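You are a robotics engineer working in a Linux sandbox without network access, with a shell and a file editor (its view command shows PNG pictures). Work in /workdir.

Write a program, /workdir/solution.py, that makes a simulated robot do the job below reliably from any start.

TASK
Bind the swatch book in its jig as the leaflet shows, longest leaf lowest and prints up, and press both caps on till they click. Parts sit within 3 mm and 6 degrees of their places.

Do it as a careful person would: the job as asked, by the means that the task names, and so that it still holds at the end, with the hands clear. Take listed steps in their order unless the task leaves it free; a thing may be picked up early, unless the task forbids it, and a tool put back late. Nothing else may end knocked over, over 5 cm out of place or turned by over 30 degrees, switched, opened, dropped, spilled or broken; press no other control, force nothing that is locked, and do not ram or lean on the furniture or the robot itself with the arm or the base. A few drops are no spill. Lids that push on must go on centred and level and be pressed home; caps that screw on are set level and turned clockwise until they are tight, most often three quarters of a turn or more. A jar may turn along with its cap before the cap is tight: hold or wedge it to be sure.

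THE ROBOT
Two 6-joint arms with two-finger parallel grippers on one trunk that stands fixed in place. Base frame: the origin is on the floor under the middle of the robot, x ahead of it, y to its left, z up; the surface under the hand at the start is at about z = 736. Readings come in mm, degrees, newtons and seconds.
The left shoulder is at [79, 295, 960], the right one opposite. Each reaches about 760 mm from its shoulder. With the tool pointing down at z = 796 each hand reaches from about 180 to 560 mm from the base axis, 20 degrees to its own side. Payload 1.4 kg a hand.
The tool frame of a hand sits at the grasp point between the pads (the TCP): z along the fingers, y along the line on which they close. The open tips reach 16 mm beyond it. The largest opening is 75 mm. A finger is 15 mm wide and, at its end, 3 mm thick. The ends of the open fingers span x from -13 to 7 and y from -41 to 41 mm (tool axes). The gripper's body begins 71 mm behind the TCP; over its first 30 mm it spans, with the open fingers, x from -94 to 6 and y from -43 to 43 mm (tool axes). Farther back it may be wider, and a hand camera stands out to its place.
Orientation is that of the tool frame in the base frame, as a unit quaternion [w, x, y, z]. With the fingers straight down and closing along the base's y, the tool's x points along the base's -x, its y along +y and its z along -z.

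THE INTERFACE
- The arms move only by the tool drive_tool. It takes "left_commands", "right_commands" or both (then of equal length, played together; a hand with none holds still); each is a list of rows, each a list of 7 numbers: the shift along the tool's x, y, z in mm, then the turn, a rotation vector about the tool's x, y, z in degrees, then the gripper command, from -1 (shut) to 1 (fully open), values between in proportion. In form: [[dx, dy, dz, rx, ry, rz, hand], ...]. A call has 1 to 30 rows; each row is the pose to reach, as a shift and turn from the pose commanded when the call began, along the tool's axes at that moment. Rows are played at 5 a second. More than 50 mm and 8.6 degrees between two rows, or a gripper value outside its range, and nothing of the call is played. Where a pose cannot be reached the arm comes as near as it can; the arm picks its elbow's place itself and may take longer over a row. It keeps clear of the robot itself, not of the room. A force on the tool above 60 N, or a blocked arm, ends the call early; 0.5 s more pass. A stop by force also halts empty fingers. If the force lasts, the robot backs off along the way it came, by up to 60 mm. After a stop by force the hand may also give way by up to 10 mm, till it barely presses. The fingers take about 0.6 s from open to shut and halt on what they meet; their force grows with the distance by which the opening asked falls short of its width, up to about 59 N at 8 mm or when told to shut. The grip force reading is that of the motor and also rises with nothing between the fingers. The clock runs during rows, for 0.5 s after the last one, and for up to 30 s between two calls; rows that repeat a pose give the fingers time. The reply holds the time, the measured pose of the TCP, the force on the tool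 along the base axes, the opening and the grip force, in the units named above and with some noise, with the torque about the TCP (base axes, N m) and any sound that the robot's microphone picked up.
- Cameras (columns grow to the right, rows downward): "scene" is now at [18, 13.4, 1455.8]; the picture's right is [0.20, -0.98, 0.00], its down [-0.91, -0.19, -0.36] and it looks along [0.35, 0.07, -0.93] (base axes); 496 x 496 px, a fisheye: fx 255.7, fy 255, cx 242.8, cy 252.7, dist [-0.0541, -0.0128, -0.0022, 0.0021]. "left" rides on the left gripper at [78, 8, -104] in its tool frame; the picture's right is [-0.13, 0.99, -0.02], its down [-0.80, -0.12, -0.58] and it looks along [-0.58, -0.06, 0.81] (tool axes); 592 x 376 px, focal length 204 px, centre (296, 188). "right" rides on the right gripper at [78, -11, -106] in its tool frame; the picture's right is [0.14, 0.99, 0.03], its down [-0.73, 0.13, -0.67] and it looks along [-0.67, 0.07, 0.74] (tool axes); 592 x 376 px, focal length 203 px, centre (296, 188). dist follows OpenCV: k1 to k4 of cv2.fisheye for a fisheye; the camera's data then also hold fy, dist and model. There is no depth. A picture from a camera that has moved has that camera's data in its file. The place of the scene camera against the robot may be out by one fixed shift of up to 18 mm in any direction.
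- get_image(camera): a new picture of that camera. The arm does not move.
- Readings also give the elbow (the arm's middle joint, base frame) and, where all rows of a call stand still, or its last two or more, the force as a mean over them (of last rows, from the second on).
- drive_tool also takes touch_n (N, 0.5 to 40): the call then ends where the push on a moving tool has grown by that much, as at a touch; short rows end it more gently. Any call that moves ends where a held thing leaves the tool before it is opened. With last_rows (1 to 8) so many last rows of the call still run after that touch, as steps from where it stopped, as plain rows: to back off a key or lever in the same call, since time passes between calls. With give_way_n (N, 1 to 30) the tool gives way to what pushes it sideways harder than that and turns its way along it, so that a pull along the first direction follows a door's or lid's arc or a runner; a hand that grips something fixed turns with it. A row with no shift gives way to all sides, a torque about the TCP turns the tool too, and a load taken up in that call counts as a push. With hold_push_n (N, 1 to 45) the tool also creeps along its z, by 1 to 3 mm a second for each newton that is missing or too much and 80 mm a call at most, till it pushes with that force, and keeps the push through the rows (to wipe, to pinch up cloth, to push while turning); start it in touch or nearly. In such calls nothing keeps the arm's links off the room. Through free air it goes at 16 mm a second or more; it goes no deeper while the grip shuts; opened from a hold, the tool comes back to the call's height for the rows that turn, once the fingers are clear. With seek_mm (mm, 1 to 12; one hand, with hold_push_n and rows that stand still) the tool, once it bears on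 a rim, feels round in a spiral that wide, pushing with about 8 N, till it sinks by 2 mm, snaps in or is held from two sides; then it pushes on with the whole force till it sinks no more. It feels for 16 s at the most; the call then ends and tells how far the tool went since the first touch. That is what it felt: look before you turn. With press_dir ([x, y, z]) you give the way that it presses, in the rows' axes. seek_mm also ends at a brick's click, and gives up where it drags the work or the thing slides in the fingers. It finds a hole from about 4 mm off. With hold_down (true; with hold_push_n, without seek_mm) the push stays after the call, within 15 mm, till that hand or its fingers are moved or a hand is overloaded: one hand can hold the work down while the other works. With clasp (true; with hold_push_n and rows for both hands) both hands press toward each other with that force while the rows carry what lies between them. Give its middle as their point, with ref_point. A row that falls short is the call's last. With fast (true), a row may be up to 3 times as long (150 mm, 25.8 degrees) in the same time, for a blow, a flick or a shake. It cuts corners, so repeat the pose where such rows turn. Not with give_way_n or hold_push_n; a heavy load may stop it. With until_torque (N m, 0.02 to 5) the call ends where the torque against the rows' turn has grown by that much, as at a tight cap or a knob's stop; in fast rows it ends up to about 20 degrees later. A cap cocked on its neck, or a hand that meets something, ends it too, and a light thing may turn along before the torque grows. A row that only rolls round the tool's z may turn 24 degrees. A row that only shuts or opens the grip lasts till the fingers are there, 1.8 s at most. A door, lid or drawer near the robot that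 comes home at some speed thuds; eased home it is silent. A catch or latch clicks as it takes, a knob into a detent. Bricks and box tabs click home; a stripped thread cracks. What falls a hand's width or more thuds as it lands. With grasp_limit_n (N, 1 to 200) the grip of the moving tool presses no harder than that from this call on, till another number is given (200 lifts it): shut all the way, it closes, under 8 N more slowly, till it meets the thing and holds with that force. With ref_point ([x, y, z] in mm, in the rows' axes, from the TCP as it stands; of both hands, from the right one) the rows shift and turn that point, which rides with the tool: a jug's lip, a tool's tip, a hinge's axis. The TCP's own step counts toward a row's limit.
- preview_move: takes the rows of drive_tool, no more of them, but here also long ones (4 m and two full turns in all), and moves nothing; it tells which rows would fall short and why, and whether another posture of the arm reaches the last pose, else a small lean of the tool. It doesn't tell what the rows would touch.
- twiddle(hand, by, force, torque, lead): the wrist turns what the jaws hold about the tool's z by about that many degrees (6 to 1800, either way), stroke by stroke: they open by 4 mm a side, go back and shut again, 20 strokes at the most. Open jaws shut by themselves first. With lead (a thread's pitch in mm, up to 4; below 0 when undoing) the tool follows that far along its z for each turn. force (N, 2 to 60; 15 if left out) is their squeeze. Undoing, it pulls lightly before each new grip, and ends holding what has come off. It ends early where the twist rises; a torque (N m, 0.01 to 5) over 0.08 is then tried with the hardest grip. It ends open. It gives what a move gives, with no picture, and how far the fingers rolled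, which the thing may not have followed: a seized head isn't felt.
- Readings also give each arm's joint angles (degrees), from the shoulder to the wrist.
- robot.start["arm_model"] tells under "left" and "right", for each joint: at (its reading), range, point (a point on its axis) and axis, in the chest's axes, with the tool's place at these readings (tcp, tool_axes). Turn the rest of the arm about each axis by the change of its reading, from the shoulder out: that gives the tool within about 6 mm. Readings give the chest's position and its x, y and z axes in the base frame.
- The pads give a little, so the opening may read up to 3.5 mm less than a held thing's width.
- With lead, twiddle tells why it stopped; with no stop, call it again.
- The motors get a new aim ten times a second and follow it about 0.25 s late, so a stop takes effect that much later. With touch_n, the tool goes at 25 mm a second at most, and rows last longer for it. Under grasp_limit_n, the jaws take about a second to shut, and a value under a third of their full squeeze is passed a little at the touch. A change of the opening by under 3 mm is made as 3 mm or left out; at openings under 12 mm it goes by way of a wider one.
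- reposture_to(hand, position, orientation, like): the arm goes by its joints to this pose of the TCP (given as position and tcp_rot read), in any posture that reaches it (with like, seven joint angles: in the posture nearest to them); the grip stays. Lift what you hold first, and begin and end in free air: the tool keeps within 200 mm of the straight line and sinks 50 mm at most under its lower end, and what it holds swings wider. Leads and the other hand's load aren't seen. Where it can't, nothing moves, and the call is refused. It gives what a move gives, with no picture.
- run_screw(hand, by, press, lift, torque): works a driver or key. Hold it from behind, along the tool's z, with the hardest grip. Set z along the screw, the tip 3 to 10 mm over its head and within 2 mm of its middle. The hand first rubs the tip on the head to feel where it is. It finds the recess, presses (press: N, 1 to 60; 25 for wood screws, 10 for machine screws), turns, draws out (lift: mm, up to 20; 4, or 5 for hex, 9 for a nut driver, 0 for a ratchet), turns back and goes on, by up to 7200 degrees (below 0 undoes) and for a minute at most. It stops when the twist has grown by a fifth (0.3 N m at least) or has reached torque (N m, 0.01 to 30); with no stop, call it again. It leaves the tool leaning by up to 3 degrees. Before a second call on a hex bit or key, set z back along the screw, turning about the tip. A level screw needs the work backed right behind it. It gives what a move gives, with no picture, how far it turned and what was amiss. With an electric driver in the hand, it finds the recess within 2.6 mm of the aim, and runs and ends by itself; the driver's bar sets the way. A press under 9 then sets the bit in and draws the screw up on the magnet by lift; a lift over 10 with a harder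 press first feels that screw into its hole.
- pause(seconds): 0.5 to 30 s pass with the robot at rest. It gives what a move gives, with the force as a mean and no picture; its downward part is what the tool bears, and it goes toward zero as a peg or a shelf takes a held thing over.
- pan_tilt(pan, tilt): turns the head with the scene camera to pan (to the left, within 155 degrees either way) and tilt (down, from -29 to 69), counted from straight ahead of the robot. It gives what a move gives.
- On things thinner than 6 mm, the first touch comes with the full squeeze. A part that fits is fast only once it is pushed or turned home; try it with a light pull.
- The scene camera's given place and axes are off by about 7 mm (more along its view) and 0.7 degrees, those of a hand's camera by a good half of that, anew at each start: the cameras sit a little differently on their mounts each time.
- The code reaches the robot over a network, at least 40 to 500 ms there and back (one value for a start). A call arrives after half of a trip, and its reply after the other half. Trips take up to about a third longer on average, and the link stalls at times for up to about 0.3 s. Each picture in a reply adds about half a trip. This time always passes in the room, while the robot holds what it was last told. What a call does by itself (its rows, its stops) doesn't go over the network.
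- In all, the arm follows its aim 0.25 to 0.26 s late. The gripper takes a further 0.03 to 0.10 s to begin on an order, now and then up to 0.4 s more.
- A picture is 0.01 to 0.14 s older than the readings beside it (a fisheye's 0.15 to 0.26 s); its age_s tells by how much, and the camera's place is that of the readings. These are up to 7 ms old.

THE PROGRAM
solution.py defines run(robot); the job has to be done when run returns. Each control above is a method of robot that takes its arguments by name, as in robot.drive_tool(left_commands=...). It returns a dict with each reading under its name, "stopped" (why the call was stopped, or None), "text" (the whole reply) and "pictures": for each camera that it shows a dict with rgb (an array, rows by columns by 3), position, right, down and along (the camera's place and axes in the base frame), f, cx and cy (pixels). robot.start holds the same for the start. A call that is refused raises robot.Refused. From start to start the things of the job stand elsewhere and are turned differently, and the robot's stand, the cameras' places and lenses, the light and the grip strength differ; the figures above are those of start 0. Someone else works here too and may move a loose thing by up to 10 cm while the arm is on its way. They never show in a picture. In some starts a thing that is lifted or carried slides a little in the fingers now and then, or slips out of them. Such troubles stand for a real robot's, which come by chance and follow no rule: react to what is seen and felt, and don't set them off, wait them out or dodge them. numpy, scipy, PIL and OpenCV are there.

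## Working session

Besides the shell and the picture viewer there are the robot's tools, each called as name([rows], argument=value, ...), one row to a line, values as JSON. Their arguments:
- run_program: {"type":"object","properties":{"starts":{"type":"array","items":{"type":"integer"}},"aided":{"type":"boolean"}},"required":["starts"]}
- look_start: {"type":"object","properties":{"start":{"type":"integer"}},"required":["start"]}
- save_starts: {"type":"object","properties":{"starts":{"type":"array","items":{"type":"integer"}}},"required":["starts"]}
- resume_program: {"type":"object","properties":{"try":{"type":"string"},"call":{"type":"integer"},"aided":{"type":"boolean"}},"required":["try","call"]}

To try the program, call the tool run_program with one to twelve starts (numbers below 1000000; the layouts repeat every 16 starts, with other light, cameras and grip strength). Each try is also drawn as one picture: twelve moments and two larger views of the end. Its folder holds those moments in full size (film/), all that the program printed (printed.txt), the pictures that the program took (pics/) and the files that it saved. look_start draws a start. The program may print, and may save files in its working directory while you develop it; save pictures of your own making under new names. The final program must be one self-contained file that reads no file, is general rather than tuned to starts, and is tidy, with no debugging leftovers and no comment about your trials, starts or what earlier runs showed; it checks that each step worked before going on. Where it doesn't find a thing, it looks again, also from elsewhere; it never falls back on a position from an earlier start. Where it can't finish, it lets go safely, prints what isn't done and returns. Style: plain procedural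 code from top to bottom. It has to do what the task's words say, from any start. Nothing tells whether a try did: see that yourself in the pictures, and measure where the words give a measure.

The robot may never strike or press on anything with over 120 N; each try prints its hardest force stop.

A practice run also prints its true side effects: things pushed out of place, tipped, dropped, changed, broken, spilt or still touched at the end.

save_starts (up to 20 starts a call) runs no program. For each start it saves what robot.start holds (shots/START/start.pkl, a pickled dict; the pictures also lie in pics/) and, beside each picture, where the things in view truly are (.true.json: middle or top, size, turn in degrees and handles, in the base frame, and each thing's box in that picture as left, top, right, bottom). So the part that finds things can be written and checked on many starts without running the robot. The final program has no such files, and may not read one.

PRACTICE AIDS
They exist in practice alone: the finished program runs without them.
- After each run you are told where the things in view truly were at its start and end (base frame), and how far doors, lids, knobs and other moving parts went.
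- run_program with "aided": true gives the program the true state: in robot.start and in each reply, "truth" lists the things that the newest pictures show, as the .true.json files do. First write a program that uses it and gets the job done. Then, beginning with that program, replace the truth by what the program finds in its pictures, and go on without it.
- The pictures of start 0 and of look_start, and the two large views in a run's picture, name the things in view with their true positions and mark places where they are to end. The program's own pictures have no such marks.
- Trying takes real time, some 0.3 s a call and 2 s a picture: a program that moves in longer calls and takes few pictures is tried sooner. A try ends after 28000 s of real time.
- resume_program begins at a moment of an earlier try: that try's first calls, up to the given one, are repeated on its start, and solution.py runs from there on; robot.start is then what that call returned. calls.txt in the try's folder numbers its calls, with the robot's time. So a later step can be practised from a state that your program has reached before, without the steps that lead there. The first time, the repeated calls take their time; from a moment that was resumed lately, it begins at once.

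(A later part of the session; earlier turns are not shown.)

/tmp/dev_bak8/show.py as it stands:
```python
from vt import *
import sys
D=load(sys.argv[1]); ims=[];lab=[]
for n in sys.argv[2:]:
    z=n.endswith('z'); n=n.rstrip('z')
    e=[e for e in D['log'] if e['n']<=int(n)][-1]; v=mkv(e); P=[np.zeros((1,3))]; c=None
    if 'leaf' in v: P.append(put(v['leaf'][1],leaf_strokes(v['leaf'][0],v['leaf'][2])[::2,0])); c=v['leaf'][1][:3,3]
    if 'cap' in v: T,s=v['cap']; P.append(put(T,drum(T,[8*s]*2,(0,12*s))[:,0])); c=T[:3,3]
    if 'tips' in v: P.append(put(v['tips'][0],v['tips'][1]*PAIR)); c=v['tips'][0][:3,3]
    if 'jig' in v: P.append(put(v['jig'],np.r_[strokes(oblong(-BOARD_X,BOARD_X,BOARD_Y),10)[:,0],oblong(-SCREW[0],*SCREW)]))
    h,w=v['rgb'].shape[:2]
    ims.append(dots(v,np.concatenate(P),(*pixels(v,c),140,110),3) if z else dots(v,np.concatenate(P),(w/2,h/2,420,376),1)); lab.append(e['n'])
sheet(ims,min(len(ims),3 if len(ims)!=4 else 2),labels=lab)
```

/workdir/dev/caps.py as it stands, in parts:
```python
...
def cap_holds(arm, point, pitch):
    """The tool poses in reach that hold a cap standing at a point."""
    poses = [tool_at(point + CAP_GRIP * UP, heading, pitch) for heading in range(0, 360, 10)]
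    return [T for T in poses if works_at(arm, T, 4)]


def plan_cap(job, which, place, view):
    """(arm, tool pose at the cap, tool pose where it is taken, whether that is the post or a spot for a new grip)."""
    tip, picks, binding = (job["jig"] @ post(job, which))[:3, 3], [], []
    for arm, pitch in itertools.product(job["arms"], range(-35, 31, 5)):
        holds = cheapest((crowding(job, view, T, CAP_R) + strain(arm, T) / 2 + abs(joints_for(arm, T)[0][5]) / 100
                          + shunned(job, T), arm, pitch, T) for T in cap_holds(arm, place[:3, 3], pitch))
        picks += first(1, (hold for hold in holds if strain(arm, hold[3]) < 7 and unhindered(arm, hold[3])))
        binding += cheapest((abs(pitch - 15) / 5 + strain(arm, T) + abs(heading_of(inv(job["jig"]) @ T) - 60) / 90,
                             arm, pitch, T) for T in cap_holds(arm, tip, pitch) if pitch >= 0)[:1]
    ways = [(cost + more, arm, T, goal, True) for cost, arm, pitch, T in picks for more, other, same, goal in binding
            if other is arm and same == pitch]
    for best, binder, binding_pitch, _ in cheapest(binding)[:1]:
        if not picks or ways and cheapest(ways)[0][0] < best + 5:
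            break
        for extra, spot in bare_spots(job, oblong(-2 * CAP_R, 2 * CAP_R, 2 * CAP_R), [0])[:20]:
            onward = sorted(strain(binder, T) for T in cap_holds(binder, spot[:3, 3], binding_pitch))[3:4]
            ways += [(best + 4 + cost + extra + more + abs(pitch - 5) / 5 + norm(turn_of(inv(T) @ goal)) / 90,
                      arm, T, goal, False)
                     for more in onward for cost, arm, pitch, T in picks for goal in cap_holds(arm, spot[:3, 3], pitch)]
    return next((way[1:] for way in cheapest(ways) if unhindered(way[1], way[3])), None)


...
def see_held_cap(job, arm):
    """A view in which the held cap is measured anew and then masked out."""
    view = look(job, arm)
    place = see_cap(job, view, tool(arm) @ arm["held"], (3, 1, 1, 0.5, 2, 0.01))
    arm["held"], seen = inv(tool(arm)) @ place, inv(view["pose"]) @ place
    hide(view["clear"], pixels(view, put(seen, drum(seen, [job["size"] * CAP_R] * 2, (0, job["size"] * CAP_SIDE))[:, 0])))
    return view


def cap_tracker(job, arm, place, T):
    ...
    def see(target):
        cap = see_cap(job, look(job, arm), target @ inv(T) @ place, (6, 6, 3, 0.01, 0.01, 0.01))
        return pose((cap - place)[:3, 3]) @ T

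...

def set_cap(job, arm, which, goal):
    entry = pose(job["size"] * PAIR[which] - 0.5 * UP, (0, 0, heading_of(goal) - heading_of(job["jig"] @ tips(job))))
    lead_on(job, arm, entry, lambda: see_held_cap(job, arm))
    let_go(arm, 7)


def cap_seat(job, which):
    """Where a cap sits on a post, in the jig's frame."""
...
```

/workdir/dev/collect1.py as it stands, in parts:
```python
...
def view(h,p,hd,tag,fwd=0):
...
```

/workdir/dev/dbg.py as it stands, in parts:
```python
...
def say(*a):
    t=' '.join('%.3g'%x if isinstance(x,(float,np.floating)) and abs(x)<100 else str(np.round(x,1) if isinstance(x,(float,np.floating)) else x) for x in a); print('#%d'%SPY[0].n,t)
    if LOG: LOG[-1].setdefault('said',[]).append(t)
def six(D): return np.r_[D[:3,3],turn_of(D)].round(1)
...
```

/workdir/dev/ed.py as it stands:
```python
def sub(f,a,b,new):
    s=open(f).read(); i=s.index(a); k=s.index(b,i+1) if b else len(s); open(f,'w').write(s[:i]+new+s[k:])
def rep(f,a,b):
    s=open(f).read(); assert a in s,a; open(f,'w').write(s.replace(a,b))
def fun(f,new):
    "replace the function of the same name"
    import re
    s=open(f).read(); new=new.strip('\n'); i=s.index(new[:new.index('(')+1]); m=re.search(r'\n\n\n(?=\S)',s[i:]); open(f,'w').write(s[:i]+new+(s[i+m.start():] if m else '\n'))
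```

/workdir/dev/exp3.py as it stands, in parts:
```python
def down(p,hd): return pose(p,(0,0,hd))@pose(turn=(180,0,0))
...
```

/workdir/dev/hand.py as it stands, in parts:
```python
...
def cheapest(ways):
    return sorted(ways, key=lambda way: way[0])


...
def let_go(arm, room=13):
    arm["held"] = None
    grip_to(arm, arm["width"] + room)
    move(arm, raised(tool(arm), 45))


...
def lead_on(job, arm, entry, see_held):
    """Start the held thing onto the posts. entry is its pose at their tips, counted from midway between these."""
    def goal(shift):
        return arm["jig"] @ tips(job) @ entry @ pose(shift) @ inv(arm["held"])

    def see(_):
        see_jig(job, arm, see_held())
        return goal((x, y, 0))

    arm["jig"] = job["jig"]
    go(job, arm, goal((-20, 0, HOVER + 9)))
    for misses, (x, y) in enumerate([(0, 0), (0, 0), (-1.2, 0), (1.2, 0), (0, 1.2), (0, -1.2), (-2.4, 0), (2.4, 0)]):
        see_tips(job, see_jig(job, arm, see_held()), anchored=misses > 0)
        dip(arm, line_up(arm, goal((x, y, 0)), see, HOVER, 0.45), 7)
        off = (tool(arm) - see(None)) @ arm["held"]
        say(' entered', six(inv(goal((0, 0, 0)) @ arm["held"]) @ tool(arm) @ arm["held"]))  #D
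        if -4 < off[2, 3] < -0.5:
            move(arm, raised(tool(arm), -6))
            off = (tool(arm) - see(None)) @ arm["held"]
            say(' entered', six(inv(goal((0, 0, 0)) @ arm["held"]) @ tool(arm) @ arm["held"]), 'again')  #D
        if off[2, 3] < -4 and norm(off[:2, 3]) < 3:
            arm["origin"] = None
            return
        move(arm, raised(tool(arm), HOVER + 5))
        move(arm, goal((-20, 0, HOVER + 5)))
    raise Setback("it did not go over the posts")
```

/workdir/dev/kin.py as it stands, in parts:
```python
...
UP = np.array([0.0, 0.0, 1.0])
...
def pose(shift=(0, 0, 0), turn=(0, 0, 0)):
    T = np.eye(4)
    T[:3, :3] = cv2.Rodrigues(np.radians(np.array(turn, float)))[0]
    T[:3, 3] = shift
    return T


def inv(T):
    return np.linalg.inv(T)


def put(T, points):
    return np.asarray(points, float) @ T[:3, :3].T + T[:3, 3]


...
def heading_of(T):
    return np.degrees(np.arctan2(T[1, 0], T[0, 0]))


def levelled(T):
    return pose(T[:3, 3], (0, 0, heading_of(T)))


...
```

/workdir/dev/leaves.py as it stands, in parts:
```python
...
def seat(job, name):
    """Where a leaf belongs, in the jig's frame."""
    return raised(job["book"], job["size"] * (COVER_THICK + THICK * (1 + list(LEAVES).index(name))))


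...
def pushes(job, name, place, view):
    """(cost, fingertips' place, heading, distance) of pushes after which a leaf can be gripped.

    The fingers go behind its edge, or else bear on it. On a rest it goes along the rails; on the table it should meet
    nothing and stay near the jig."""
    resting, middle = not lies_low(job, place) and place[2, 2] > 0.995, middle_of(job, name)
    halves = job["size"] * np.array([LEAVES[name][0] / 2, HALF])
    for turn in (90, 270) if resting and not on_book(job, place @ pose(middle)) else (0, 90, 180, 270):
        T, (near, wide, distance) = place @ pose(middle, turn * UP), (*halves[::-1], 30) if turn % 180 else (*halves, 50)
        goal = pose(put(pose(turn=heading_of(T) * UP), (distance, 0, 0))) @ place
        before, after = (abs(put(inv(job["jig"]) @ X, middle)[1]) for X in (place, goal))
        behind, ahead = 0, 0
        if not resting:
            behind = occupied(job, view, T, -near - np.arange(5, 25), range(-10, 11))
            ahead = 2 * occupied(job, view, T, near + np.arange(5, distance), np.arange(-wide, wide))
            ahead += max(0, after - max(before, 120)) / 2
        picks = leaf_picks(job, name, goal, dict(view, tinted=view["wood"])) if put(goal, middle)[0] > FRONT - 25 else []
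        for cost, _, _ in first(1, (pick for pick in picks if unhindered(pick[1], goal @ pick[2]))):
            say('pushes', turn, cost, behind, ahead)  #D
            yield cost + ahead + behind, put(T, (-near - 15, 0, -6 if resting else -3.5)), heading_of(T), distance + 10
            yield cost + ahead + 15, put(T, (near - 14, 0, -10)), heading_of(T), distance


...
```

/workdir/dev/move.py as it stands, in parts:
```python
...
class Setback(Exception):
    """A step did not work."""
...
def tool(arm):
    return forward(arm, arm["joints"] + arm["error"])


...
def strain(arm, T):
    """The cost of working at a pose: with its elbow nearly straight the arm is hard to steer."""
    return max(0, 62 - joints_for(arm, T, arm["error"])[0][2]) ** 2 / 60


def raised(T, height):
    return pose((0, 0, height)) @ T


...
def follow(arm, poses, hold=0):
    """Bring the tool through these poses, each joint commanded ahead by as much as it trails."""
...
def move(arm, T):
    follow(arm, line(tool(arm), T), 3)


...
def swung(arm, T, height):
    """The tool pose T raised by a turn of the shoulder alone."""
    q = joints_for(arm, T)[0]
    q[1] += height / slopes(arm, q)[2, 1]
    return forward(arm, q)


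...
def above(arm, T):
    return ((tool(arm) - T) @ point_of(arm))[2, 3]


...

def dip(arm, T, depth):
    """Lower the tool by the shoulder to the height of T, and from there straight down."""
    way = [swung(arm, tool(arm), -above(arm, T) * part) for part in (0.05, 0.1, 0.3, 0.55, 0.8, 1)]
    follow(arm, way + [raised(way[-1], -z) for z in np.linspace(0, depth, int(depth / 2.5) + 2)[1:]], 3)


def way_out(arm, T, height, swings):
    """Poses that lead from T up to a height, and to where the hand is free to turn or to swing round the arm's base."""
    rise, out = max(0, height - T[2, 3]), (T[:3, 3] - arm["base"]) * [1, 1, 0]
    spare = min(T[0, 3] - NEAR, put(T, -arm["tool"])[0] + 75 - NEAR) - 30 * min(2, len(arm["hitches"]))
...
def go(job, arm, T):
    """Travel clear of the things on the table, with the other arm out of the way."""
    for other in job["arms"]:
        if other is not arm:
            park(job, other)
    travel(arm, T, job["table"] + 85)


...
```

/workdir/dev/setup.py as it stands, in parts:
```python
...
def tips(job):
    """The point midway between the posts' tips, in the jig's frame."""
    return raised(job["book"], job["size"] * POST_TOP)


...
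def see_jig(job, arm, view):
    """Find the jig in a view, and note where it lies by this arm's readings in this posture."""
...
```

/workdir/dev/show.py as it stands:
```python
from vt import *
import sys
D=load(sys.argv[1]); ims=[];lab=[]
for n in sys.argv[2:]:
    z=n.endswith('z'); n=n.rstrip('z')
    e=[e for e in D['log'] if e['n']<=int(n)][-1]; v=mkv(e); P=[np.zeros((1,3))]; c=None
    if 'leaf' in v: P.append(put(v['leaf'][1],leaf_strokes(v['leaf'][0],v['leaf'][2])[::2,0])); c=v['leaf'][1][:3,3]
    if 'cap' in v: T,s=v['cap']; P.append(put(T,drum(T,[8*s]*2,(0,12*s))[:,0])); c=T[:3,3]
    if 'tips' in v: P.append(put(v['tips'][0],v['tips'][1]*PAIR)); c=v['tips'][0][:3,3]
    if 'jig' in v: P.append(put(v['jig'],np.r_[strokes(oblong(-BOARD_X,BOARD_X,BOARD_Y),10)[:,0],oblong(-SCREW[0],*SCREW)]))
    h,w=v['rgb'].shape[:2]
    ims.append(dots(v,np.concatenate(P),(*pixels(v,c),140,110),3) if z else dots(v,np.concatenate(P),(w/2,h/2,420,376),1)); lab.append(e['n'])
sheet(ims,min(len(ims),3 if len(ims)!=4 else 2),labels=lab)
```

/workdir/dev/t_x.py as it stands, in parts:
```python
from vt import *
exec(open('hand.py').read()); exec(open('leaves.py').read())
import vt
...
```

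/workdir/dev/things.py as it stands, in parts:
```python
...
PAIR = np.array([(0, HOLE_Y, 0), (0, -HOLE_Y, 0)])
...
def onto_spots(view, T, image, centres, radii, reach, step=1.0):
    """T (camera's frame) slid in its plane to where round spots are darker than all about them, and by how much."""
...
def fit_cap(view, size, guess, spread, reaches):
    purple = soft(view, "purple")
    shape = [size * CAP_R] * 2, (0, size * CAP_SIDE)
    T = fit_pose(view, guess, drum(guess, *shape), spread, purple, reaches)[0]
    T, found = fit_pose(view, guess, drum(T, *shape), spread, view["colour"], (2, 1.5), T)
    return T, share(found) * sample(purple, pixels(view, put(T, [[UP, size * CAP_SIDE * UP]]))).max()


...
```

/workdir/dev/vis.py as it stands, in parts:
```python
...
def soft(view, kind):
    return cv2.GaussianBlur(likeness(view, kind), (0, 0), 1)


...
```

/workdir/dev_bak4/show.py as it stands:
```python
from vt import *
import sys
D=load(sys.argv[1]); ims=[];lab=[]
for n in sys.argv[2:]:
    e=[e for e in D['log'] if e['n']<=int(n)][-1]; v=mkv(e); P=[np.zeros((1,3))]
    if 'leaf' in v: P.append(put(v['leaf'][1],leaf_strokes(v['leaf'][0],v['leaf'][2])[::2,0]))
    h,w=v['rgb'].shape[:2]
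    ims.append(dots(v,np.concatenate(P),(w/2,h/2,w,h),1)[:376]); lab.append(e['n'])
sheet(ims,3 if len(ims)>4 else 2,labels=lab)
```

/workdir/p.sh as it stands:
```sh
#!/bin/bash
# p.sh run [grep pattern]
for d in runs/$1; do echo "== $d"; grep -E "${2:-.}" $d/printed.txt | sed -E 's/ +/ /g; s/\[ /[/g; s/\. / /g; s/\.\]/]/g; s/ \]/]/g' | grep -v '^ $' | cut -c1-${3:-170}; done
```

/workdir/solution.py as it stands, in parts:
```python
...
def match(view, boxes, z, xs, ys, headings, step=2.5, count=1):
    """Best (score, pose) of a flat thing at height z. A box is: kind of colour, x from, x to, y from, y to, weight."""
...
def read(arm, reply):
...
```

View /workdir/pics/b.png

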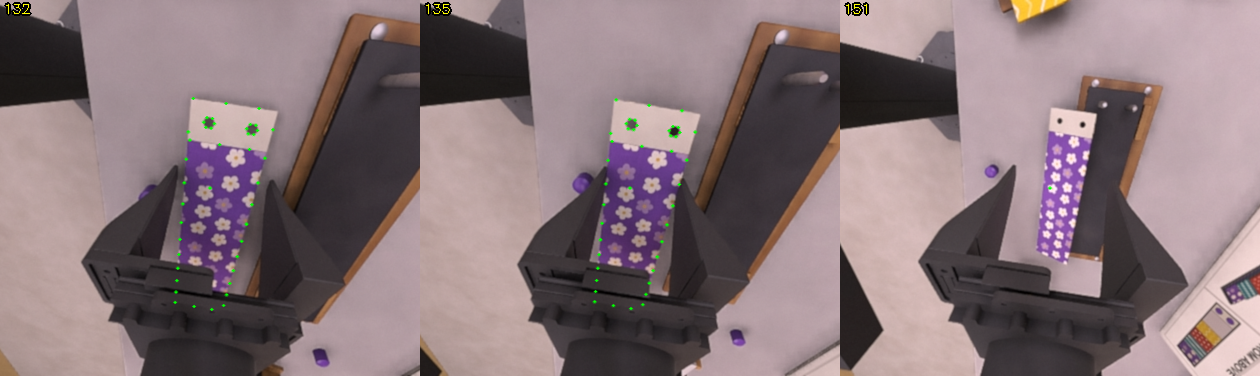

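View /workdir/pics/a.png

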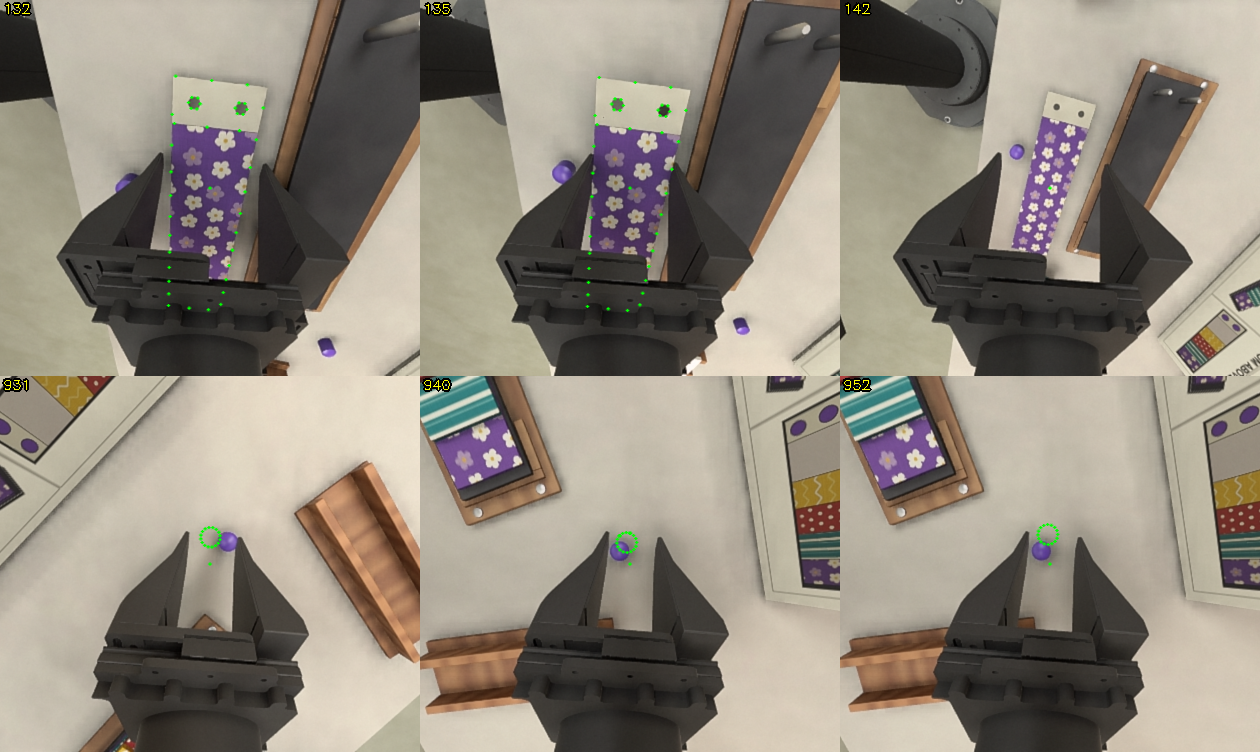

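```bash
cd /workdir; cat > /tmp/c3.py <<'E'
import glob,re,numpy as np
from scipy.spatial.transform import Rotation as R
rows=[]
for d in sorted(glob.glob('runs/02[1-9]*')+glob.glob('runs/03*')+glob.glob('runs/04*')+glob.glob('runs/05*')):
    try: L=open(d+'/printed.txt').read().split('\n')
    except: continue
    if 'TIMES=' in open(d+'/solution.py').read(): continue
    cur=None;name='';k=0
    for l in L:
        m=re.search(r'\[(.*?)\]',l)
        if 'CHECKPOINT' in l: name=l.split()[2]
        if re.match(r'#\d+ take',l):
            v=np.array(m.group(1).split(),float); M=R.from_rotvec(np.radians(v[3:])).as_matrix(); cur=dict(run=d[5:],name=name,back=round(-v[0]),pitch=round(np.degrees(np.arcsin(M[2,0]))),slip='')
        if cur and ' high ' in l: cur['high']=float(l.split()[2]); cur['low']=l.split()[-2]=='0.5' and float(l.split()[-1])>1.4
        if cur and re.match(r'#\d+ held \[',l): k+=1; cur['k']=k; cur['held']=m.group(1).split(); rows.append(cur)
        if cur and ('left the tool' in l or 'slipped' in l) and 'SETBACK' in l: cur['slip']=l[:40]
for r in rows:
    if r['slip']: print(r)
print(len(rows))
for r in rows:
    if r['low'] and r['name'] in('floral','striped') : print(r['run'],r['name'],r['back'],r['pitch'],r['high'],r['held'][2],r['held'][4],r['slip'][:5],end=' | ')
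E
python3 -W ignore /tmp/c3.py
```

```text
{'run': '023_start12', 'name': 'spotted', 'back': 41, 'pitch': 5, 'slip': '#242 SETBACK stopped in row 20 (left han', 'high': 1.49, 'low': False, 'k': 5, 'held': ['0.9', '0.', '-0.7', '-0.', '-0.3', '0.1']}
{'run': '023_start12', 'name': 'zigzag', 'back': 41, 'pitch': 5, 'slip': '#344 SETBACK stopped in row 19 (left han', 'high': -0.123, 'low': False, 'k': 7, 'held': ['-0.5', '0.', '1.2', '-1.3', '-0.1', '0.']}
{'run': '023_start2', 'name': 'spotted', 'back': 33, 'pitch': 10, 'slip': '#173 SETBACK stopped in row 15 (left han', 'high': -0.232, 'low': False, 'k': 4, 'held': ['0.8', '0.4', '0.6', '0.8', '-0.2', '0.8']}
{'run': '040_start1601', 'name': 'title', 'back': 20, 'pitch': 0, 'slip': '#1120 SETBACK stopped in row 30 (left ha', 'high': 0.159, 'low': True, 'k': 6, 'held': ['-0.', '0.', '0.6', '0.3', '-0.7', '-0.2']}
{'run': '042_start1601', 'name': 'title', 'back': 25, 'pitch': 5, 'slip': '#79 SETBACK stopped in row 30 (left hand', 'high': -0.116, 'low': True, 'k': 2, 'held': ['0.4', '0.1', '0.7', '-0.1', '-0.8', '0.1']}
{'run': '046_start1631', 'name': 'floral', 'back': 43, 'pitch': 10, 'slip': '#136 SETBACK stopped in row 5 (right han', 'high': 0.835, 'low': True, 'k': 2, 'held': ['-0.9', '-0.4', '-0.7', '-0.1', '0.2', '-0.6']}
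{'run': '046_start1647', 'name': 'floral', 'back': 43, 'pitch': 10, 'slip': '#136 SETBACK stopped in row 18 (right ha', 'high': 1.34, 'low': True, 'k': 2, 'held': ['-1.3', '-0.5', '-1.6', '-0.1', '0.1', '-0.6']}
337
037_start1601 striped 33 10 0.39 0.2 0.2  | 037_start1611 striped 37 -10 0.862 -0.4 0.  | 037_start1612 striped 40 0 0.14 0.3 0.2  | 037_start1618 striped 45 20 0.779 -0.6 0.4  | 044_start1601 striped 33 10 0.463 0.1 0.2  | 044_start1603 striped 41 5 0.744 -0. 0.  | 044_start1604 striped 39 -5 0.725 -0.7 1.2  | 044_start1606 striped 41 5 0.317 0.4 0.2  | 044_start1607 striped 41 5 1.02 -0.7 0.3  | 044_start1615 floral 43 10 1.2 -0.6 0.  | 044_start1618 striped 44 15 1.19 -0.4 0.  | 044_start1631 floral 41 5 0.884 -0.6 -0.1  | 045_start1602 striped 44 15 2.0 -0.9 -0.  | 045_start1618 striped 44 15 0.883 -0.6 0.1  | 045_start1631 floral 41 5 1.24 -1.1 0.1  | 046_start1615 floral 43 10 2.09 -1.5 0.2  | 046_start1631 floral 43 10 0.835 -0.7 0.2 #136  | 046_start1631 floral 41 5 0.782 -0.8 0.1  | 046_start1647 floral 43 10 1.34 -1.6 0.1 #136  | 
```

```bash
cd /workdir/dev; cat > /tmp/e.py <<'E'
from ed import *
fun('move.py','''
def dip(arm, T, depth):
    """Lower the tool by the shoulder to the height of T, and from there straight down.

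    The straighter the elbow, the more of that way is lost in the shoulder's friction."""
    fall = above(arm, T) + np.clip((100 - arm["joints"][2]) / 27, -0.7, 2)
    way = [swung(arm, tool(arm), -fall * part) for part in (0.05, 0.1, 0.3, 0.55, 0.8, 1)]
    follow(arm, way + [raised(way[-1], -z) for z in np.linspace(0, depth, int(depth / 2.5) + 2)[1:]], 3)
''')
rep('hand.py','''        if -4 < off[2, 3] < -0.5:
            move(arm, raised(tool(arm), -6))''','''        if -5.5 < off[2, 3] < -0.5:
            move(arm, raised(tool(arm), -9 - off[2, 3]))''')
fun('caps.py','''
def see_cap(job, view, guess, spread, reach=0):
    guess = onto_spots(view, inv(view["pose"]) @ guess, -soft(view, "purple"), [8 * UP], (4, 14), (reach, reach))[0]
    seen, quality = fit_cap(view, job["size"], guess, spread, (9, 5, 3))
    view["cap"] = seen, job["size"]  #D
    view["q"] = quality  #D
    if quality < 0.2:
        say('cap quality', quality)  #D
        raise Setback("not where it was expected")
    return view["pose"] @ seen
''')
rep('caps.py','(3, 1, 1, 0.5, 2, 0.01))','(3, 1, 0.2, 0.5, 2, 0.01))')
rep('caps.py','(6, 6, 3, 0.01, 0.01, 0.01))','(6, 6, 3, 0.01, 0.01, 0.01), 14)')
fun('caps.py','''
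def set_cap(job, arm, which, goal):
    turn = UP * (heading_of(goal) - heading_of(job["jig"] @ tips(job)))
    gauge_cap(job, arm, seat(job, "title cover") @ pose((-32, 0, 0), turn))
    lead_on(job, arm, pose(job["size"] * PAIR[which] - 0.5 * UP, turn), lambda: see_held_cap(job, arm))
    let_go(arm, 7)
''')
rep('caps.py','def set_cap(','''def gauge_cap(job, arm, stand):
    """Stand the held cap on the book for a moment: it is too small for its size to tell its distance from the camera."""
    arm["jig"] = job["jig"]
    go(job, arm, raised(arm["jig"] @ stand @ inv(arm["held"]), 25))
    see_jig(job, arm, see_held_cap(job, arm))
    move(arm, raised(arm["jig"] @ stand @ inv(arm["held"]), -8))
    normal, place = (see_jig(job, arm, see_held_cap(job, arm))["jig"] @ stand)[:3, 2:].T
    cap = inv(arm["mount"]) @ arm["held"]
    say('gauge', six(inv(arm["jig"] @ stand) @ tool(arm) @ arm["held"]), arm['force'])  #D
    cap[:3, 3] *= (normal @ place) / (normal @ cap[:3, 3])
    arm["held"] = arm["mount"] @ cap
    move(arm, raised(tool(arm), 25))


def set_cap(''')
rep('leaves.py','''        goal = pose(put(pose(turn=heading_of(T) * UP), (distance, 0, 0))) @ place
''','''        way = put(pose(turn=heading_of(T) * UP), (1, 0, 0))
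        goal = pose(distance * way) @ levelled(place)
''')
rep('leaves.py','''put(T, (-near - 15, 0, -6 if resting else -3.5)), heading_of(T), distance + 10''','''put(T, (-near, 0, -6 if resting else -3.5)) - 15 * way, heading_of(T), distance + 10''')
E
PYTHONPATH=$PYTHONPATH:. python3 /tmp/e.py; cd ..; cat resume.sh; cat dev/drop.py; ./resume.sh 046_start1615 0
```

```text
#!/bin/bash
# resume.sh RUN KEY : debug build that goes on from a checkpoint of that run
cd /workdir/dev; python3 - "$@" <<'P'
import sys,pickle,base64,re
run,key=sys.argv[1:3]; D=pickle.load(open(f'/workdir/runs/{run}/log.pkl','rb')); key=[k for k in D['ckpt'] if str(k).startswith(key)][0]
s=open('job.py').read()
a=s.index('        calibrate(job'); b=s.index('        for name in LEAVES')
s=s[:a]+f'''        import base64; old=pickle.loads(base64.b64decode({base64.b64encode(D['ckpt'][key])!r}))
        for arm,o in zip(job["arms"],old.pop("arms")): o.pop("heard",0); o.pop("lens"); arm.update(o)
        old.pop("heard",0); job.update(old); JOB[:]=[job]
'''+s[b:]
s=s.replace('for name in LEAVES:','for name in list(LEAVES)[job["leaves"]:]:').replace('for which in 0, 1:','for which in list(job["bare"]):')
s=s.replace('new_arm(robot, hand, job["heard"])','dict(robot=robot,hitches=[],heard=job["heard"])').replace('o.pop("lens"); ','')
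open('job_resume.py','w').write(s)
print(re.findall(r'#(\d+) CHECKPOINT %s'%key,open(f'/workdir/runs/{run}/printed.txt').read()))
P
cd ..; ./build.sh setup hand leaves caps job_resume dbg
_follow=follow; _checkpoint=checkpoint; DROP=[]; RNG=[]
def checkpoint(job,key):
    if not RNG: RNG.append(np.random.default_rng(int(job['table']*1e4)))
    _checkpoint(job,key); DROP[:]=[key]*(str(key)[0] in WHICH)*TIMES
def follow(arm,poses,hold=0):
    near=norm((poses[-1]-JOB[0]['jig']@tips(JOB[0]))[:3,3])<90 if 'size' in JOB[0] else False
    if not(DROP and arm['held'] is not None and len(poses)>16 and near): return _follow(arm,poses,hold)
    DROP.pop(); d=np.array([norm((T-poses[-1])[:3,3]) for T in poses]); k=int(np.argmax(d<RNG[0].uniform(15,150))); k=min(max(k,4),len(poses)-4)
    _follow(arm,poses[:k-3],0)
    rows=[joints_for(arm,T,arm['error'])[0] for T in poses[k-3:k+3]]; c=commands(arm,rows)
    for r in list(c.values())[0][1:]: r[6]=2*min(75,arm['width']+8)/75-1
    read(arm,arm['robot'].drive_tool(**c,fast=True)); arm['aim']=rows[-1]; say('DROPPED',look(JOB[0],arm)['n']); raise Setback('dropped')
['696']
```

resume_program(try="046_start1615", call=696, aided=true)

```text
start 1615: the program ran to its end; ended at 3041 s after 823 calls; force stops 0; side effects: none; picture: runs/047_start1615/film.png
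truly, at the start (base frame, mm): floral swatch leaf middle [529.0, 156.0, 757.0], turned -70.0 degrees; striped swatch leaf middle [421.0, -378.0, 757.0], turned 73.0 degrees; spotted swatch leaf middle [613.0, 187.0, 757.0], turned -70.0 degrees; zigzag swatch leaf middle [444.0, 126.0, 757.0], turned -70.0 degrees; title cover middle [510.0, -408.0, 757.0], turned -108.0 degrees; post cap middle [389.0, -105.0, 741.0], turned -170.0 degrees; short leaf rest middle [465.0, -391.0, 744.0], turned -107.0 degrees; long leaf rest middle [529.0, 156.0, 744.0], turned -70.0 degrees
truly, at the end (base frame, mm): floral swatch leaf middle [535.0, -102.0, 751.0], turned -93.0 degrees; striped swatch leaf middle [537.0, -83.0, 755.0], turned -92.0 degrees; spotted swatch leaf middle [537.0, -64.0, 760.0], turned -92.0 degrees; zigzag swatch leaf middle [538.0, -46.0, 764.0], turned -93.0 degrees; title cover middle [539.0, -27.0, 768.0], turned -93.0 degrees; post cap middle [621.0, -338.0, 742.0], turned 136.0 degrees; short leaf rest middle [464.0, -390.0, 744.0], turned -107.0 degrees
```

```bash
cd /workdir; ./p.sh '047_start1615' | grep -v hover | cut -c1-130 | head -120
```

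```text
== runs/047_start1615
#0 CHECKPOINT square
#2 askew [0.35 0.58 0.67] 1.11
#2 CHECKPOINT 0
#6 scene caps [(0.96, array([390., -108])), (0.9, array([596., -332])), (0.42, array([510., -206])), (0.41, array([556., -218])), 
#9 found cap 1 [387.1 -103.7 735.7 -0.1 -0.1 -0]
#9 plan right [390.6 -101.7 756.8 42.8 -159.8 5.6] [531 -23.1 812.5 -119.3 -119.3 -15.7] True
#18 high -1.13 [-1 0.4 0.9 -0.2 -0.2 0.1] 0 0.5
#19 width 16.2 17.2
#21 held cap [-0.5 -0.2 20.6 -178.2 0.1 -24.9]
#26 gauge [-0.7 -3.3 -1.4 -0.2 -0.8 -0.1] [0.1, 1.4, 4.8]
#29 tips [105.31 5.68] 0.743 True
#47 entered [-0.2 -0.6 -3.6 -0.1 -0.5 0.1]
#49 entered [0.2 -0.7 -8.4 0.1 -1.6 0.1] again
#53 on post 1 [-0 0.2 -3.4 0.2 0.4 -0]
#82 touch [1.5 1.8 -5.3 -0.1 0.9 0.2] [7.6, 3.2, 6.5] right [527.3 -13.5 808.1 117.1 127.2 11.1]
#83 press 8 [8.8, 4.0, 10.1]
#84 press 14 [4.6, 2.2, 15.3]
#85 press 20 [-0.2, -0.8, 18.5]
#86 press 26 [-1.6, -0.7, 25.9]
#87 press 32 [1.7, 1.7, 28.8]
#88 REPLY ['heard: snap']
#88 press 38 [2.1, 2.2, 34.1]
#89 pressed [1.9 2.8 -4.4 2.3 -0.2 -0.2]
#95 on post 0.955 [-0.1 -1.5 -4.1 0.2 0.3 -0]
#95 CHECKPOINT 1
#100 scene caps [(0.95, array([560., -16])), (0.89, array([596., -332])), (0.4, array([510., -204])), (0.38, array([556., -216])),
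#102 REGAIN right False [-0.03 1.92 -1.81 1.01 -0.3 -0.48]
#104 found cap 1 [603.3 -328.8 737.9 -0.1 -0 -0]
#104 plan right [599.4 -335.6 757.5 -139.3 -80.4 -37.3] [555.4 -17.4 810.9 161.1 -43.2 43.2] True
#114 high 0.195 [-0.1 1.2 -0.3 -0.3 0.1 0.1] 0 0.5
#115 width 16.2 17.2
#117 held cap [-2.6 -0.1 20.9 -173.2 0.4 -48.8]
#124 gauge [4.6 0.6 -0 -0.4 -1.2 -0.6] [-1.8, -1.7, 5.0]
#127 tips [105.6 3.43] 0.69 True
#142 entered [-0.4 -1.5 -2.4 -0.9 0.8 -0.1]
#144 entered [1.6 -0.7 -1.7 -0.5 -0.6 -0.2] again
#147 tips [106.19 5.44] 0.773 True
#156 entered [0 -0.5 -2.1 -0.1 -0 -0.1]
#158 entered [0.8 0.1 -1.3 0.4 -0.5 -0.1] again
#161 tips [108.55 8.07] 0.738 True
#221 entered [-0.9 -0.5 -0.9 0.3 -0.2 -0.1]
#223 entered [-0.1 4.7 -1.7 0.5 -2.4 -0.3] again
#226 tips [108.98 7.08] 0.86 True
#240 entered [1.6 -0.2 -3 -0.3 0.5 -0.2]
#242 entered [1.6 -0.3 -2.8 -0.3 0.1 -0.2] again
#245 tips [108.92 9.68] 0.75 True
#264 entered [0.6 1.9 -3.5 -0.6 0 -0]
#266 entered [0.6 1.7 -3.6 -0.6 -0.3 -0] again
#269 tips [109.25 11.7] 0.775 True
#283 entered [0.1 -1.5 -2.2 0.2 0.3 -0]
#285 entered [0.6 -1.1 -2 0.5 -0.4 -0.1] again
#288 tips [109.51 14.71] 0.72 True
#297 entered [-1.2 1.5 -1.3 0.4 0.1 -0.1]
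#299 entered [-1.1 1.5 -1.2 0.4 -0.1 -0.1] again
#302 tips [109.38 16.71] 0.804 True
#338 entered [3.3 0.5 -2.3 1 -0 -0.2]
#340 entered [3.6 1.1 -2.2 1.2 -0.2 -0.2] again
#342 SETBACK it did not go over the posts
cap: it did not go over the posts
#354 found cap 1 [599.4 -335.5 736.8 -0 -0 0]
#354 plan right [596.7 -328.1 756.4 130.4 -91.3 34.9] [550.5 -22.7 810.9 -110.4 -110.4 -29.6] True
#372 high -0.779 [-0.6 1.3 0.5 -0.1 -0.3 0.2] 0 0.5
#373 width 16.2 17.2
#375 held cap [-2.1 0.1 19.8 173.2 -0.4 48.1]
#382 jig quality 0.467
#382 SETBACK the jig is not where it was expected
cap: the jig is not where it was expected
#394 found cap 0.546 [629.1 -353.7 737.3 0.2 -0 -0]
#398 scene caps [(0.95, array([546., -12])), (0.82, array([626., -352])), (0.43, array([556., -206])), (0.42, array([510., -202]))
#401 found cap 0.546 [629.6 -346.9 740.1 0.1 -0 -0]
#404 found cap 0.455 [550.8 -191.3 748.1 -0 0 -0]
#406 found cap 0.445 [547.7 -197.1 749.6 0 -0 0]
#408 found cap 0.4 [530.7 -207 773.9 -0.1 -0 0]
#408 SETBACK not found
cap: not found
#411 found cap 0.637 [632.1 -352.6 735.4 0.2 -0 0]
#415 scene caps [(0.95, array([546., -12])), (0.81, array([624., -352])), (0.43, array([556., -208])), (0.42, array([510., -202]))
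#418 found cap 0.455 [629.2 -349.1 739.9 0.1 -0 -0]
#421 found cap 0.5 [550.9 -192.4 750.3 -0 0 0]
#423 found cap 0.536 [548.3 -196.9 748.7 0 -0 -0]
#425 found cap 0.364 [511.6 -200.2 745.9 -0.1 -0.1 0]
#425 SETBACK not found
cap: not found
#428 found cap 0.682 [628.5 -352.5 737.7 0.3 -0 0]
#428 plan right [623.5 -358.6 757.3 -147.5 -68.8 -39.5] [550.5 -22.7 810.9 -110.4 -110.4 -29.6] True
#447 high 9.82 [6.6 2.2 -7.3 -0.7 1 -0.1] 0 0.5
#457 high -2.04 [-1.6 0.7 1.7 0.3 1.5 0.3] 0 2
#458 width 16.8 17.2
#460 held cap [-1.7 0.1 19.4 172.8 -0.3 48.4]
#465 gauge [-0.9 -2.5 -0.6 -0.5 0.8 -0.6] [3.1, -1.4, 4.2]
#468 tips [112.12 14.9] 0.923 True
#502 entered [-0.7 -2.1 -3.8 -0.7 0 -0.1]
#504 entered [2.2 -3.7 -5.6 -1.1 0.3 -0.9] again
#507 tips [112.68 15.54] 0.936 True
#522 entered [-0.9 -0.9 -2.7 0 -1.4 -0]
#524 entered [-0.7 -2.2 -2.3 -0.1 -2.3 0.3] again
#527 tips [112.68 15.54] 0.821 True
#547 entered [-2.2 -0 -1.8 -1 -0.6 0.3]
#549 entered [-3 1 -1.3 -0.8 -1 0.5] again
#552 tips [114.86 12.88] 0.678 True
#616 entered [3.8 -1.6 4.6 -0.5 -1.3 0.5]
#619 tips [115.33 11.7] 0.833 True
#652 entered [1.3 -2.1 7.5 -2.5 -0.7 -0.6]
#655 tips [117.34 11.4] 0.702 True
#667 jig quality 0.488
#667 SETBACK the jig is not where it was expected
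cap: the jig is not where it was expected
#678 found cap 0.455 [623 -349.1 738.3 0.1 -0 -0]
#682 scene caps [(0.94, array([556., -4])), (0.84, array([620., -346])), (0.41, array([556., -206])), (0.39, array([510., -194])),
#684 REGAIN right False [0.05 2.14 -2.13 1.01 -0.28 -0.45]
#686 found cap 0.491 [602 -343 760.1 0.1 -0 0]
#689 found cap 0.409 [558.7 -184.4 742 -0.1 -0 0]
#691 found cap 0.4 [551.6 -190.2 748.7 0 -0 -0]
#691 SETBACK not found
cap: not found
#694 found cap 0.5 [623.4 -348.5 737.4 -0 0 0]
#698 scene caps [(0.94, array([556., -4])), (0.84, array([620., -346])), (0.42, array([510., -192])), (0.4, array([556., -206])), 
#701 found cap 0.455 [623.2 -345.1 739.8 0 -0 -0]
#704 found cap 0.445 [549.2 -188.8 749.7 -0 -0 -0]
```

```bash
cd /workdir; ./p.sh '047_start1615' | awk -F'[# ]' '$2>=117 && $2<=270' | cut -c1-130; cd dev; python3 -W ignore show.py 047_start1615 124 127 142 127z 142z 156z 240z 264z 382
```

```text
#117 held cap [-2.6 -0.1 20.9 -173.2 0.4 -48.8]
#124 gauge [4.6 0.6 -0 -0.4 -1.2 -0.6] [-1.8, -1.7, 5.0]
#127 tips [105.6 3.43] 0.69 True
#132 hover [1.7 3.1 9 0.7 0.3 -0.1] taps 2 elbow 53
#135 hover [-0.3 2.5 7.6 0.4 0.9 0] taps 2 elbow 53
#140 hover [0.8 2 8.7 0.4 0.8 -0.1] taps 4 elbow 53
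#142 entered [-0.4 -1.5 -2.4 -0.9 0.8 -0.1]
#144 entered [1.6 -0.7 -1.7 -0.5 -0.6 -0.2] again
#147 tips [106.19 5.44] 0.773 True
#152 hover [0.3 0.2 3.1 0.2 0 -0.1] taps 2 elbow 57
#154 hover [-0.5 0.1 2.3 0.2 0.4 -0] taps 1 elbow 57
#156 entered [0 -0.5 -2.1 -0.1 -0 -0.1]
#158 entered [0.8 0.1 -1.3 0.4 -0.5 -0.1] again
#161 tips [108.55 8.07] 0.738 True
#166 hover [1.7 3.9 11.2 1.2 0.9 -0.2] taps 2 elbow 57
#175 hover [-0.5 2.7 9.6 1 2 -0] taps 7 elbow 57
#181 hover [1.1 1.1 10.5 0.7 1.3 -0.2] taps 5 elbow 56
#188 hover [1.3 1.5 7.7 0.8 0.1 -0.1] taps 4 elbow 58
#197 hover [-0.7 1.7 5.8 0.9 0.6 0] taps 7 elbow 58
#204 hover [0.6 1.8 7.2 0.9 0.3 -0.1] taps 6 elbow 58
#209 hover [2.8 3.6 10.2 1.4 -0.6 -0.3] taps 2 elbow 58
#216 hover [0 2.4 7.8 1.1 0.6 -0.1] taps 6 elbow 58
#219 hover [1.1 1.5 8.6 0.8 0.2 -0.2] taps 2 elbow 58
#221 entered [-0.9 -0.5 -0.9 0.3 -0.2 -0.1]
#223 entered [-0.1 4.7 -1.7 0.5 -2.4 -0.3] again
#226 tips [108.98 7.08] 0.86 True
#232 hover [0.9 3.9 9.8 1 0.8 -0.3] taps 3 elbow 55
#236 hover [-0.2 3 8.9 0.7 1.4 -0.1] taps 3 elbow 55
#238 hover [1.4 2 10.4 0.5 0.9 -0.2] taps 1 elbow 55
#240 entered [1.6 -0.2 -3 -0.3 0.5 -0.2]
#242 entered [1.6 -0.3 -2.8 -0.3 0.1 -0.2] again
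#245 tips [108.92 9.68] 0.75 True
#252 hover [1 3.4 9 0.4 -0 -0.3] taps 4 elbow 57
#257 hover [-0.6 2.1 8.2 0.1 0.9 0.1] taps 4 elbow 57
#262 hover [1.4 2.6 9.7 0.1 0.2 -0.1] taps 4 elbow 57
#264 entered [0.6 1.9 -3.5 -0.6 0 -0]
#266 entered [0.6 1.7 -3.6 -0.6 -0.3 -0] again
#269 tips [109.25 11.7] 0.775 True
```

View /workdir/pics/a.png

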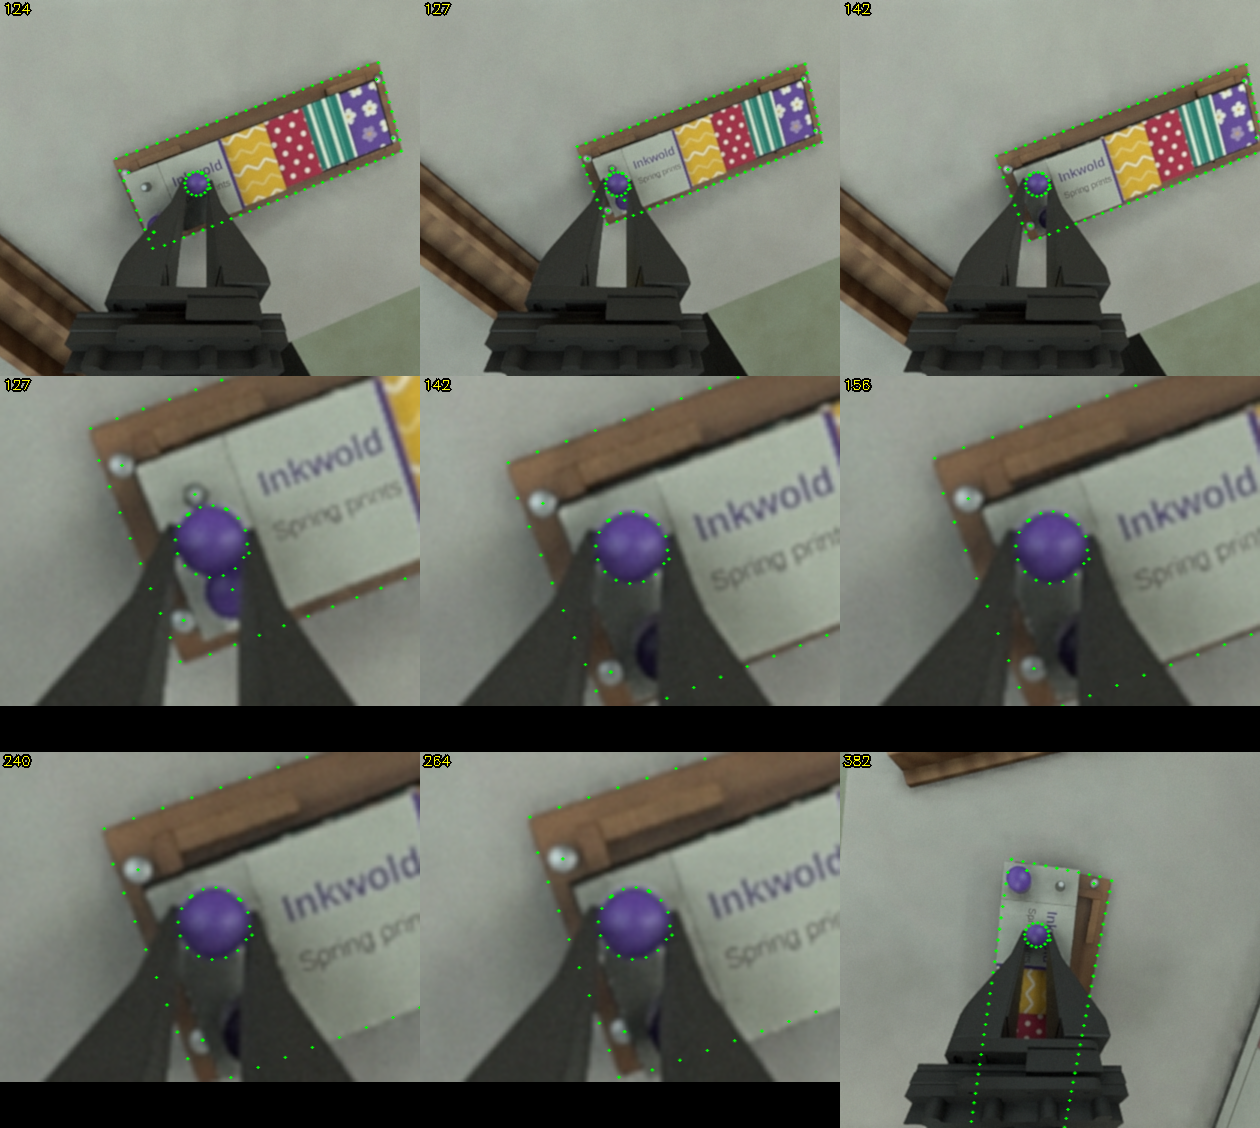

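```bash
cd /workdir/dev; cat > /tmp/e.py <<'E'
from ed import *
rep('caps.py','''        binding += cheapest((abs(pitch - 15) / 5 + strain(arm, T) + abs(heading_of(inv(job["jig"]) @ T) - 60) / 90,
                             arm, pitch, T) for T in cap_holds(arm, tip, pitch) if pitch >= 0)[:1]
''','''        binding += cheapest((awkwardness(job, T, pitch) + strain(arm, T), arm, pitch, T)
                            for T in cap_holds(arm, tip, pitch) if pitch >= 0)[:1]
''')
rep('caps.py','def plan_cap(','''def awkwardness(job, T, pitch):
    """The cost of setting a cap with the tool at T. The fingers' sloping backs must not come down on the first cap."""
    turn = heading_of(inv(job["jig"]) @ T)
    return abs(pitch - 15) / 5 + abs(turn - 60) / 90 + pitch * (0 not in job["bare"] and abs(turn + 90) < 70)


def plan_cap(''')
E
PYTHONPATH=$PYTHONPATH:. python3 /tmp/e.py; cd ..; ./resume.sh 046_start1615 0; cd dev;  python3 -W ignore show.py 047_start1615 394z 428z 447z 460z 678z 694z; grep -n "def soft" -A25 vis.py | head -80
```

```text
['696']
102:def soft(view, kind):
103-    return cv2.GaussianBlur(likeness(view, kind), (0, 0), 1)
104-
105-
106-def match(view, boxes, z, xs, ys, headings, step=2.5, count=1):
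107-    """Best (score, pose) of a flat thing at height z. A box is: kind of colour, x from, x to, y from, y to, weight."""
108-    x, y = np.meshgrid(np.arange(xs[0] - 150, xs[1] + 150, step), np.arange(ys[0] - 150, ys[1] + 150, step))
109-    uv, seen = plane_pixels(view, x, y, z)
110-    maps = {kind: (sample(likeness(view, kind), uv, cv2.INTER_LINEAR) * seen + 0.3 * (1 - seen)).astype(np.float32)
111-            for kind in {box[0] for box in boxes}}
112-    middle = (min(box[1] for box in boxes) + max(box[2] for box in boxes)) / 2
113-    n = int(max(np.hypot(abs(box[i] - middle), box[k]) for box in boxes for i in (1, 2) for k in (3, 4)) / step) + 1
114-    grid = np.dstack([*np.meshgrid(*[np.arange(-n, n + 1) * step] * 2), np.zeros((2 * n + 1,) * 2)])
115-    best, turn = np.full(x.shape, -9.0), np.zeros(x.shape)
116-    for heading in headings:
117-        u, v, _ = put(pose((middle, 0, 0), (0, 0, -heading)), grid).transpose(2, 0, 1)
118-        kernels = dict.fromkeys(maps, 0)
119-        for kind, x0, x1, y0, y1, weight in boxes:
120-            inside = ramp(np.minimum(u - x0, x1 - u), -step / 2, step / 2)
121-            inside = inside * ramp(np.minimum(v - y0, y1 - v), -step / 2, step / 2)
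122-            kernels[kind] = kernels[kind] + weight * inside / inside.sum()
123-        score = sum(cv2.filter2D(maps[kind], -1, kernels[kind]) for kind in maps)
124-        turn[score > best] = heading
125-        best = np.maximum(best, score)
126-    best[(x < xs[0]) | (x > xs[1]) | (y < ys[0]) | (y > ys[1])] = -9
127-    best -= 1 - cv2.blur(seen.astype(np.float32), (n, n))
```

resume_program(try="046_start1615", call=696, aided=true)

```text
start 1615: the program ran to its end; ended at 1767 s after 190 calls; force stops 0; side effects: none; picture: runs/048_start1615/film.png
truly, at the start (base frame, mm): floral swatch leaf middle [529.0, 156.0, 757.0], turned -70.0 degrees; striped swatch leaf middle [421.0, -378.0, 757.0], turned 73.0 degrees; spotted swatch leaf middle [613.0, 187.0, 757.0], turned -70.0 degrees; zigzag swatch leaf middle [444.0, 126.0, 757.0], turned -70.0 degrees; title cover middle [510.0, -408.0, 757.0], turned -108.0 degrees; post cap middle [389.0, -105.0, 741.0], turned -170.0 degrees; short leaf rest middle [465.0, -391.0, 744.0], turned -107.0 degrees; long leaf rest middle [529.0, 156.0, 744.0], turned -70.0 degrees
truly, at the end (base frame, mm): floral swatch leaf middle [539.0, -112.0, 751.0], turned -95.0 degrees; striped swatch leaf middle [542.0, -93.0, 755.0], turned -95.0 degrees; spotted swatch leaf middle [542.0, -74.0, 760.0], turned -95.0 degrees; zigzag swatch leaf middle [544.0, -56.0, 764.0], turned -95.0 degrees; title cover middle [545.0, -37.0, 768.0], turned -96.0 degrees; short leaf rest middle [465.0, -391.0, 744.0], turned -107.0 degrees
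```

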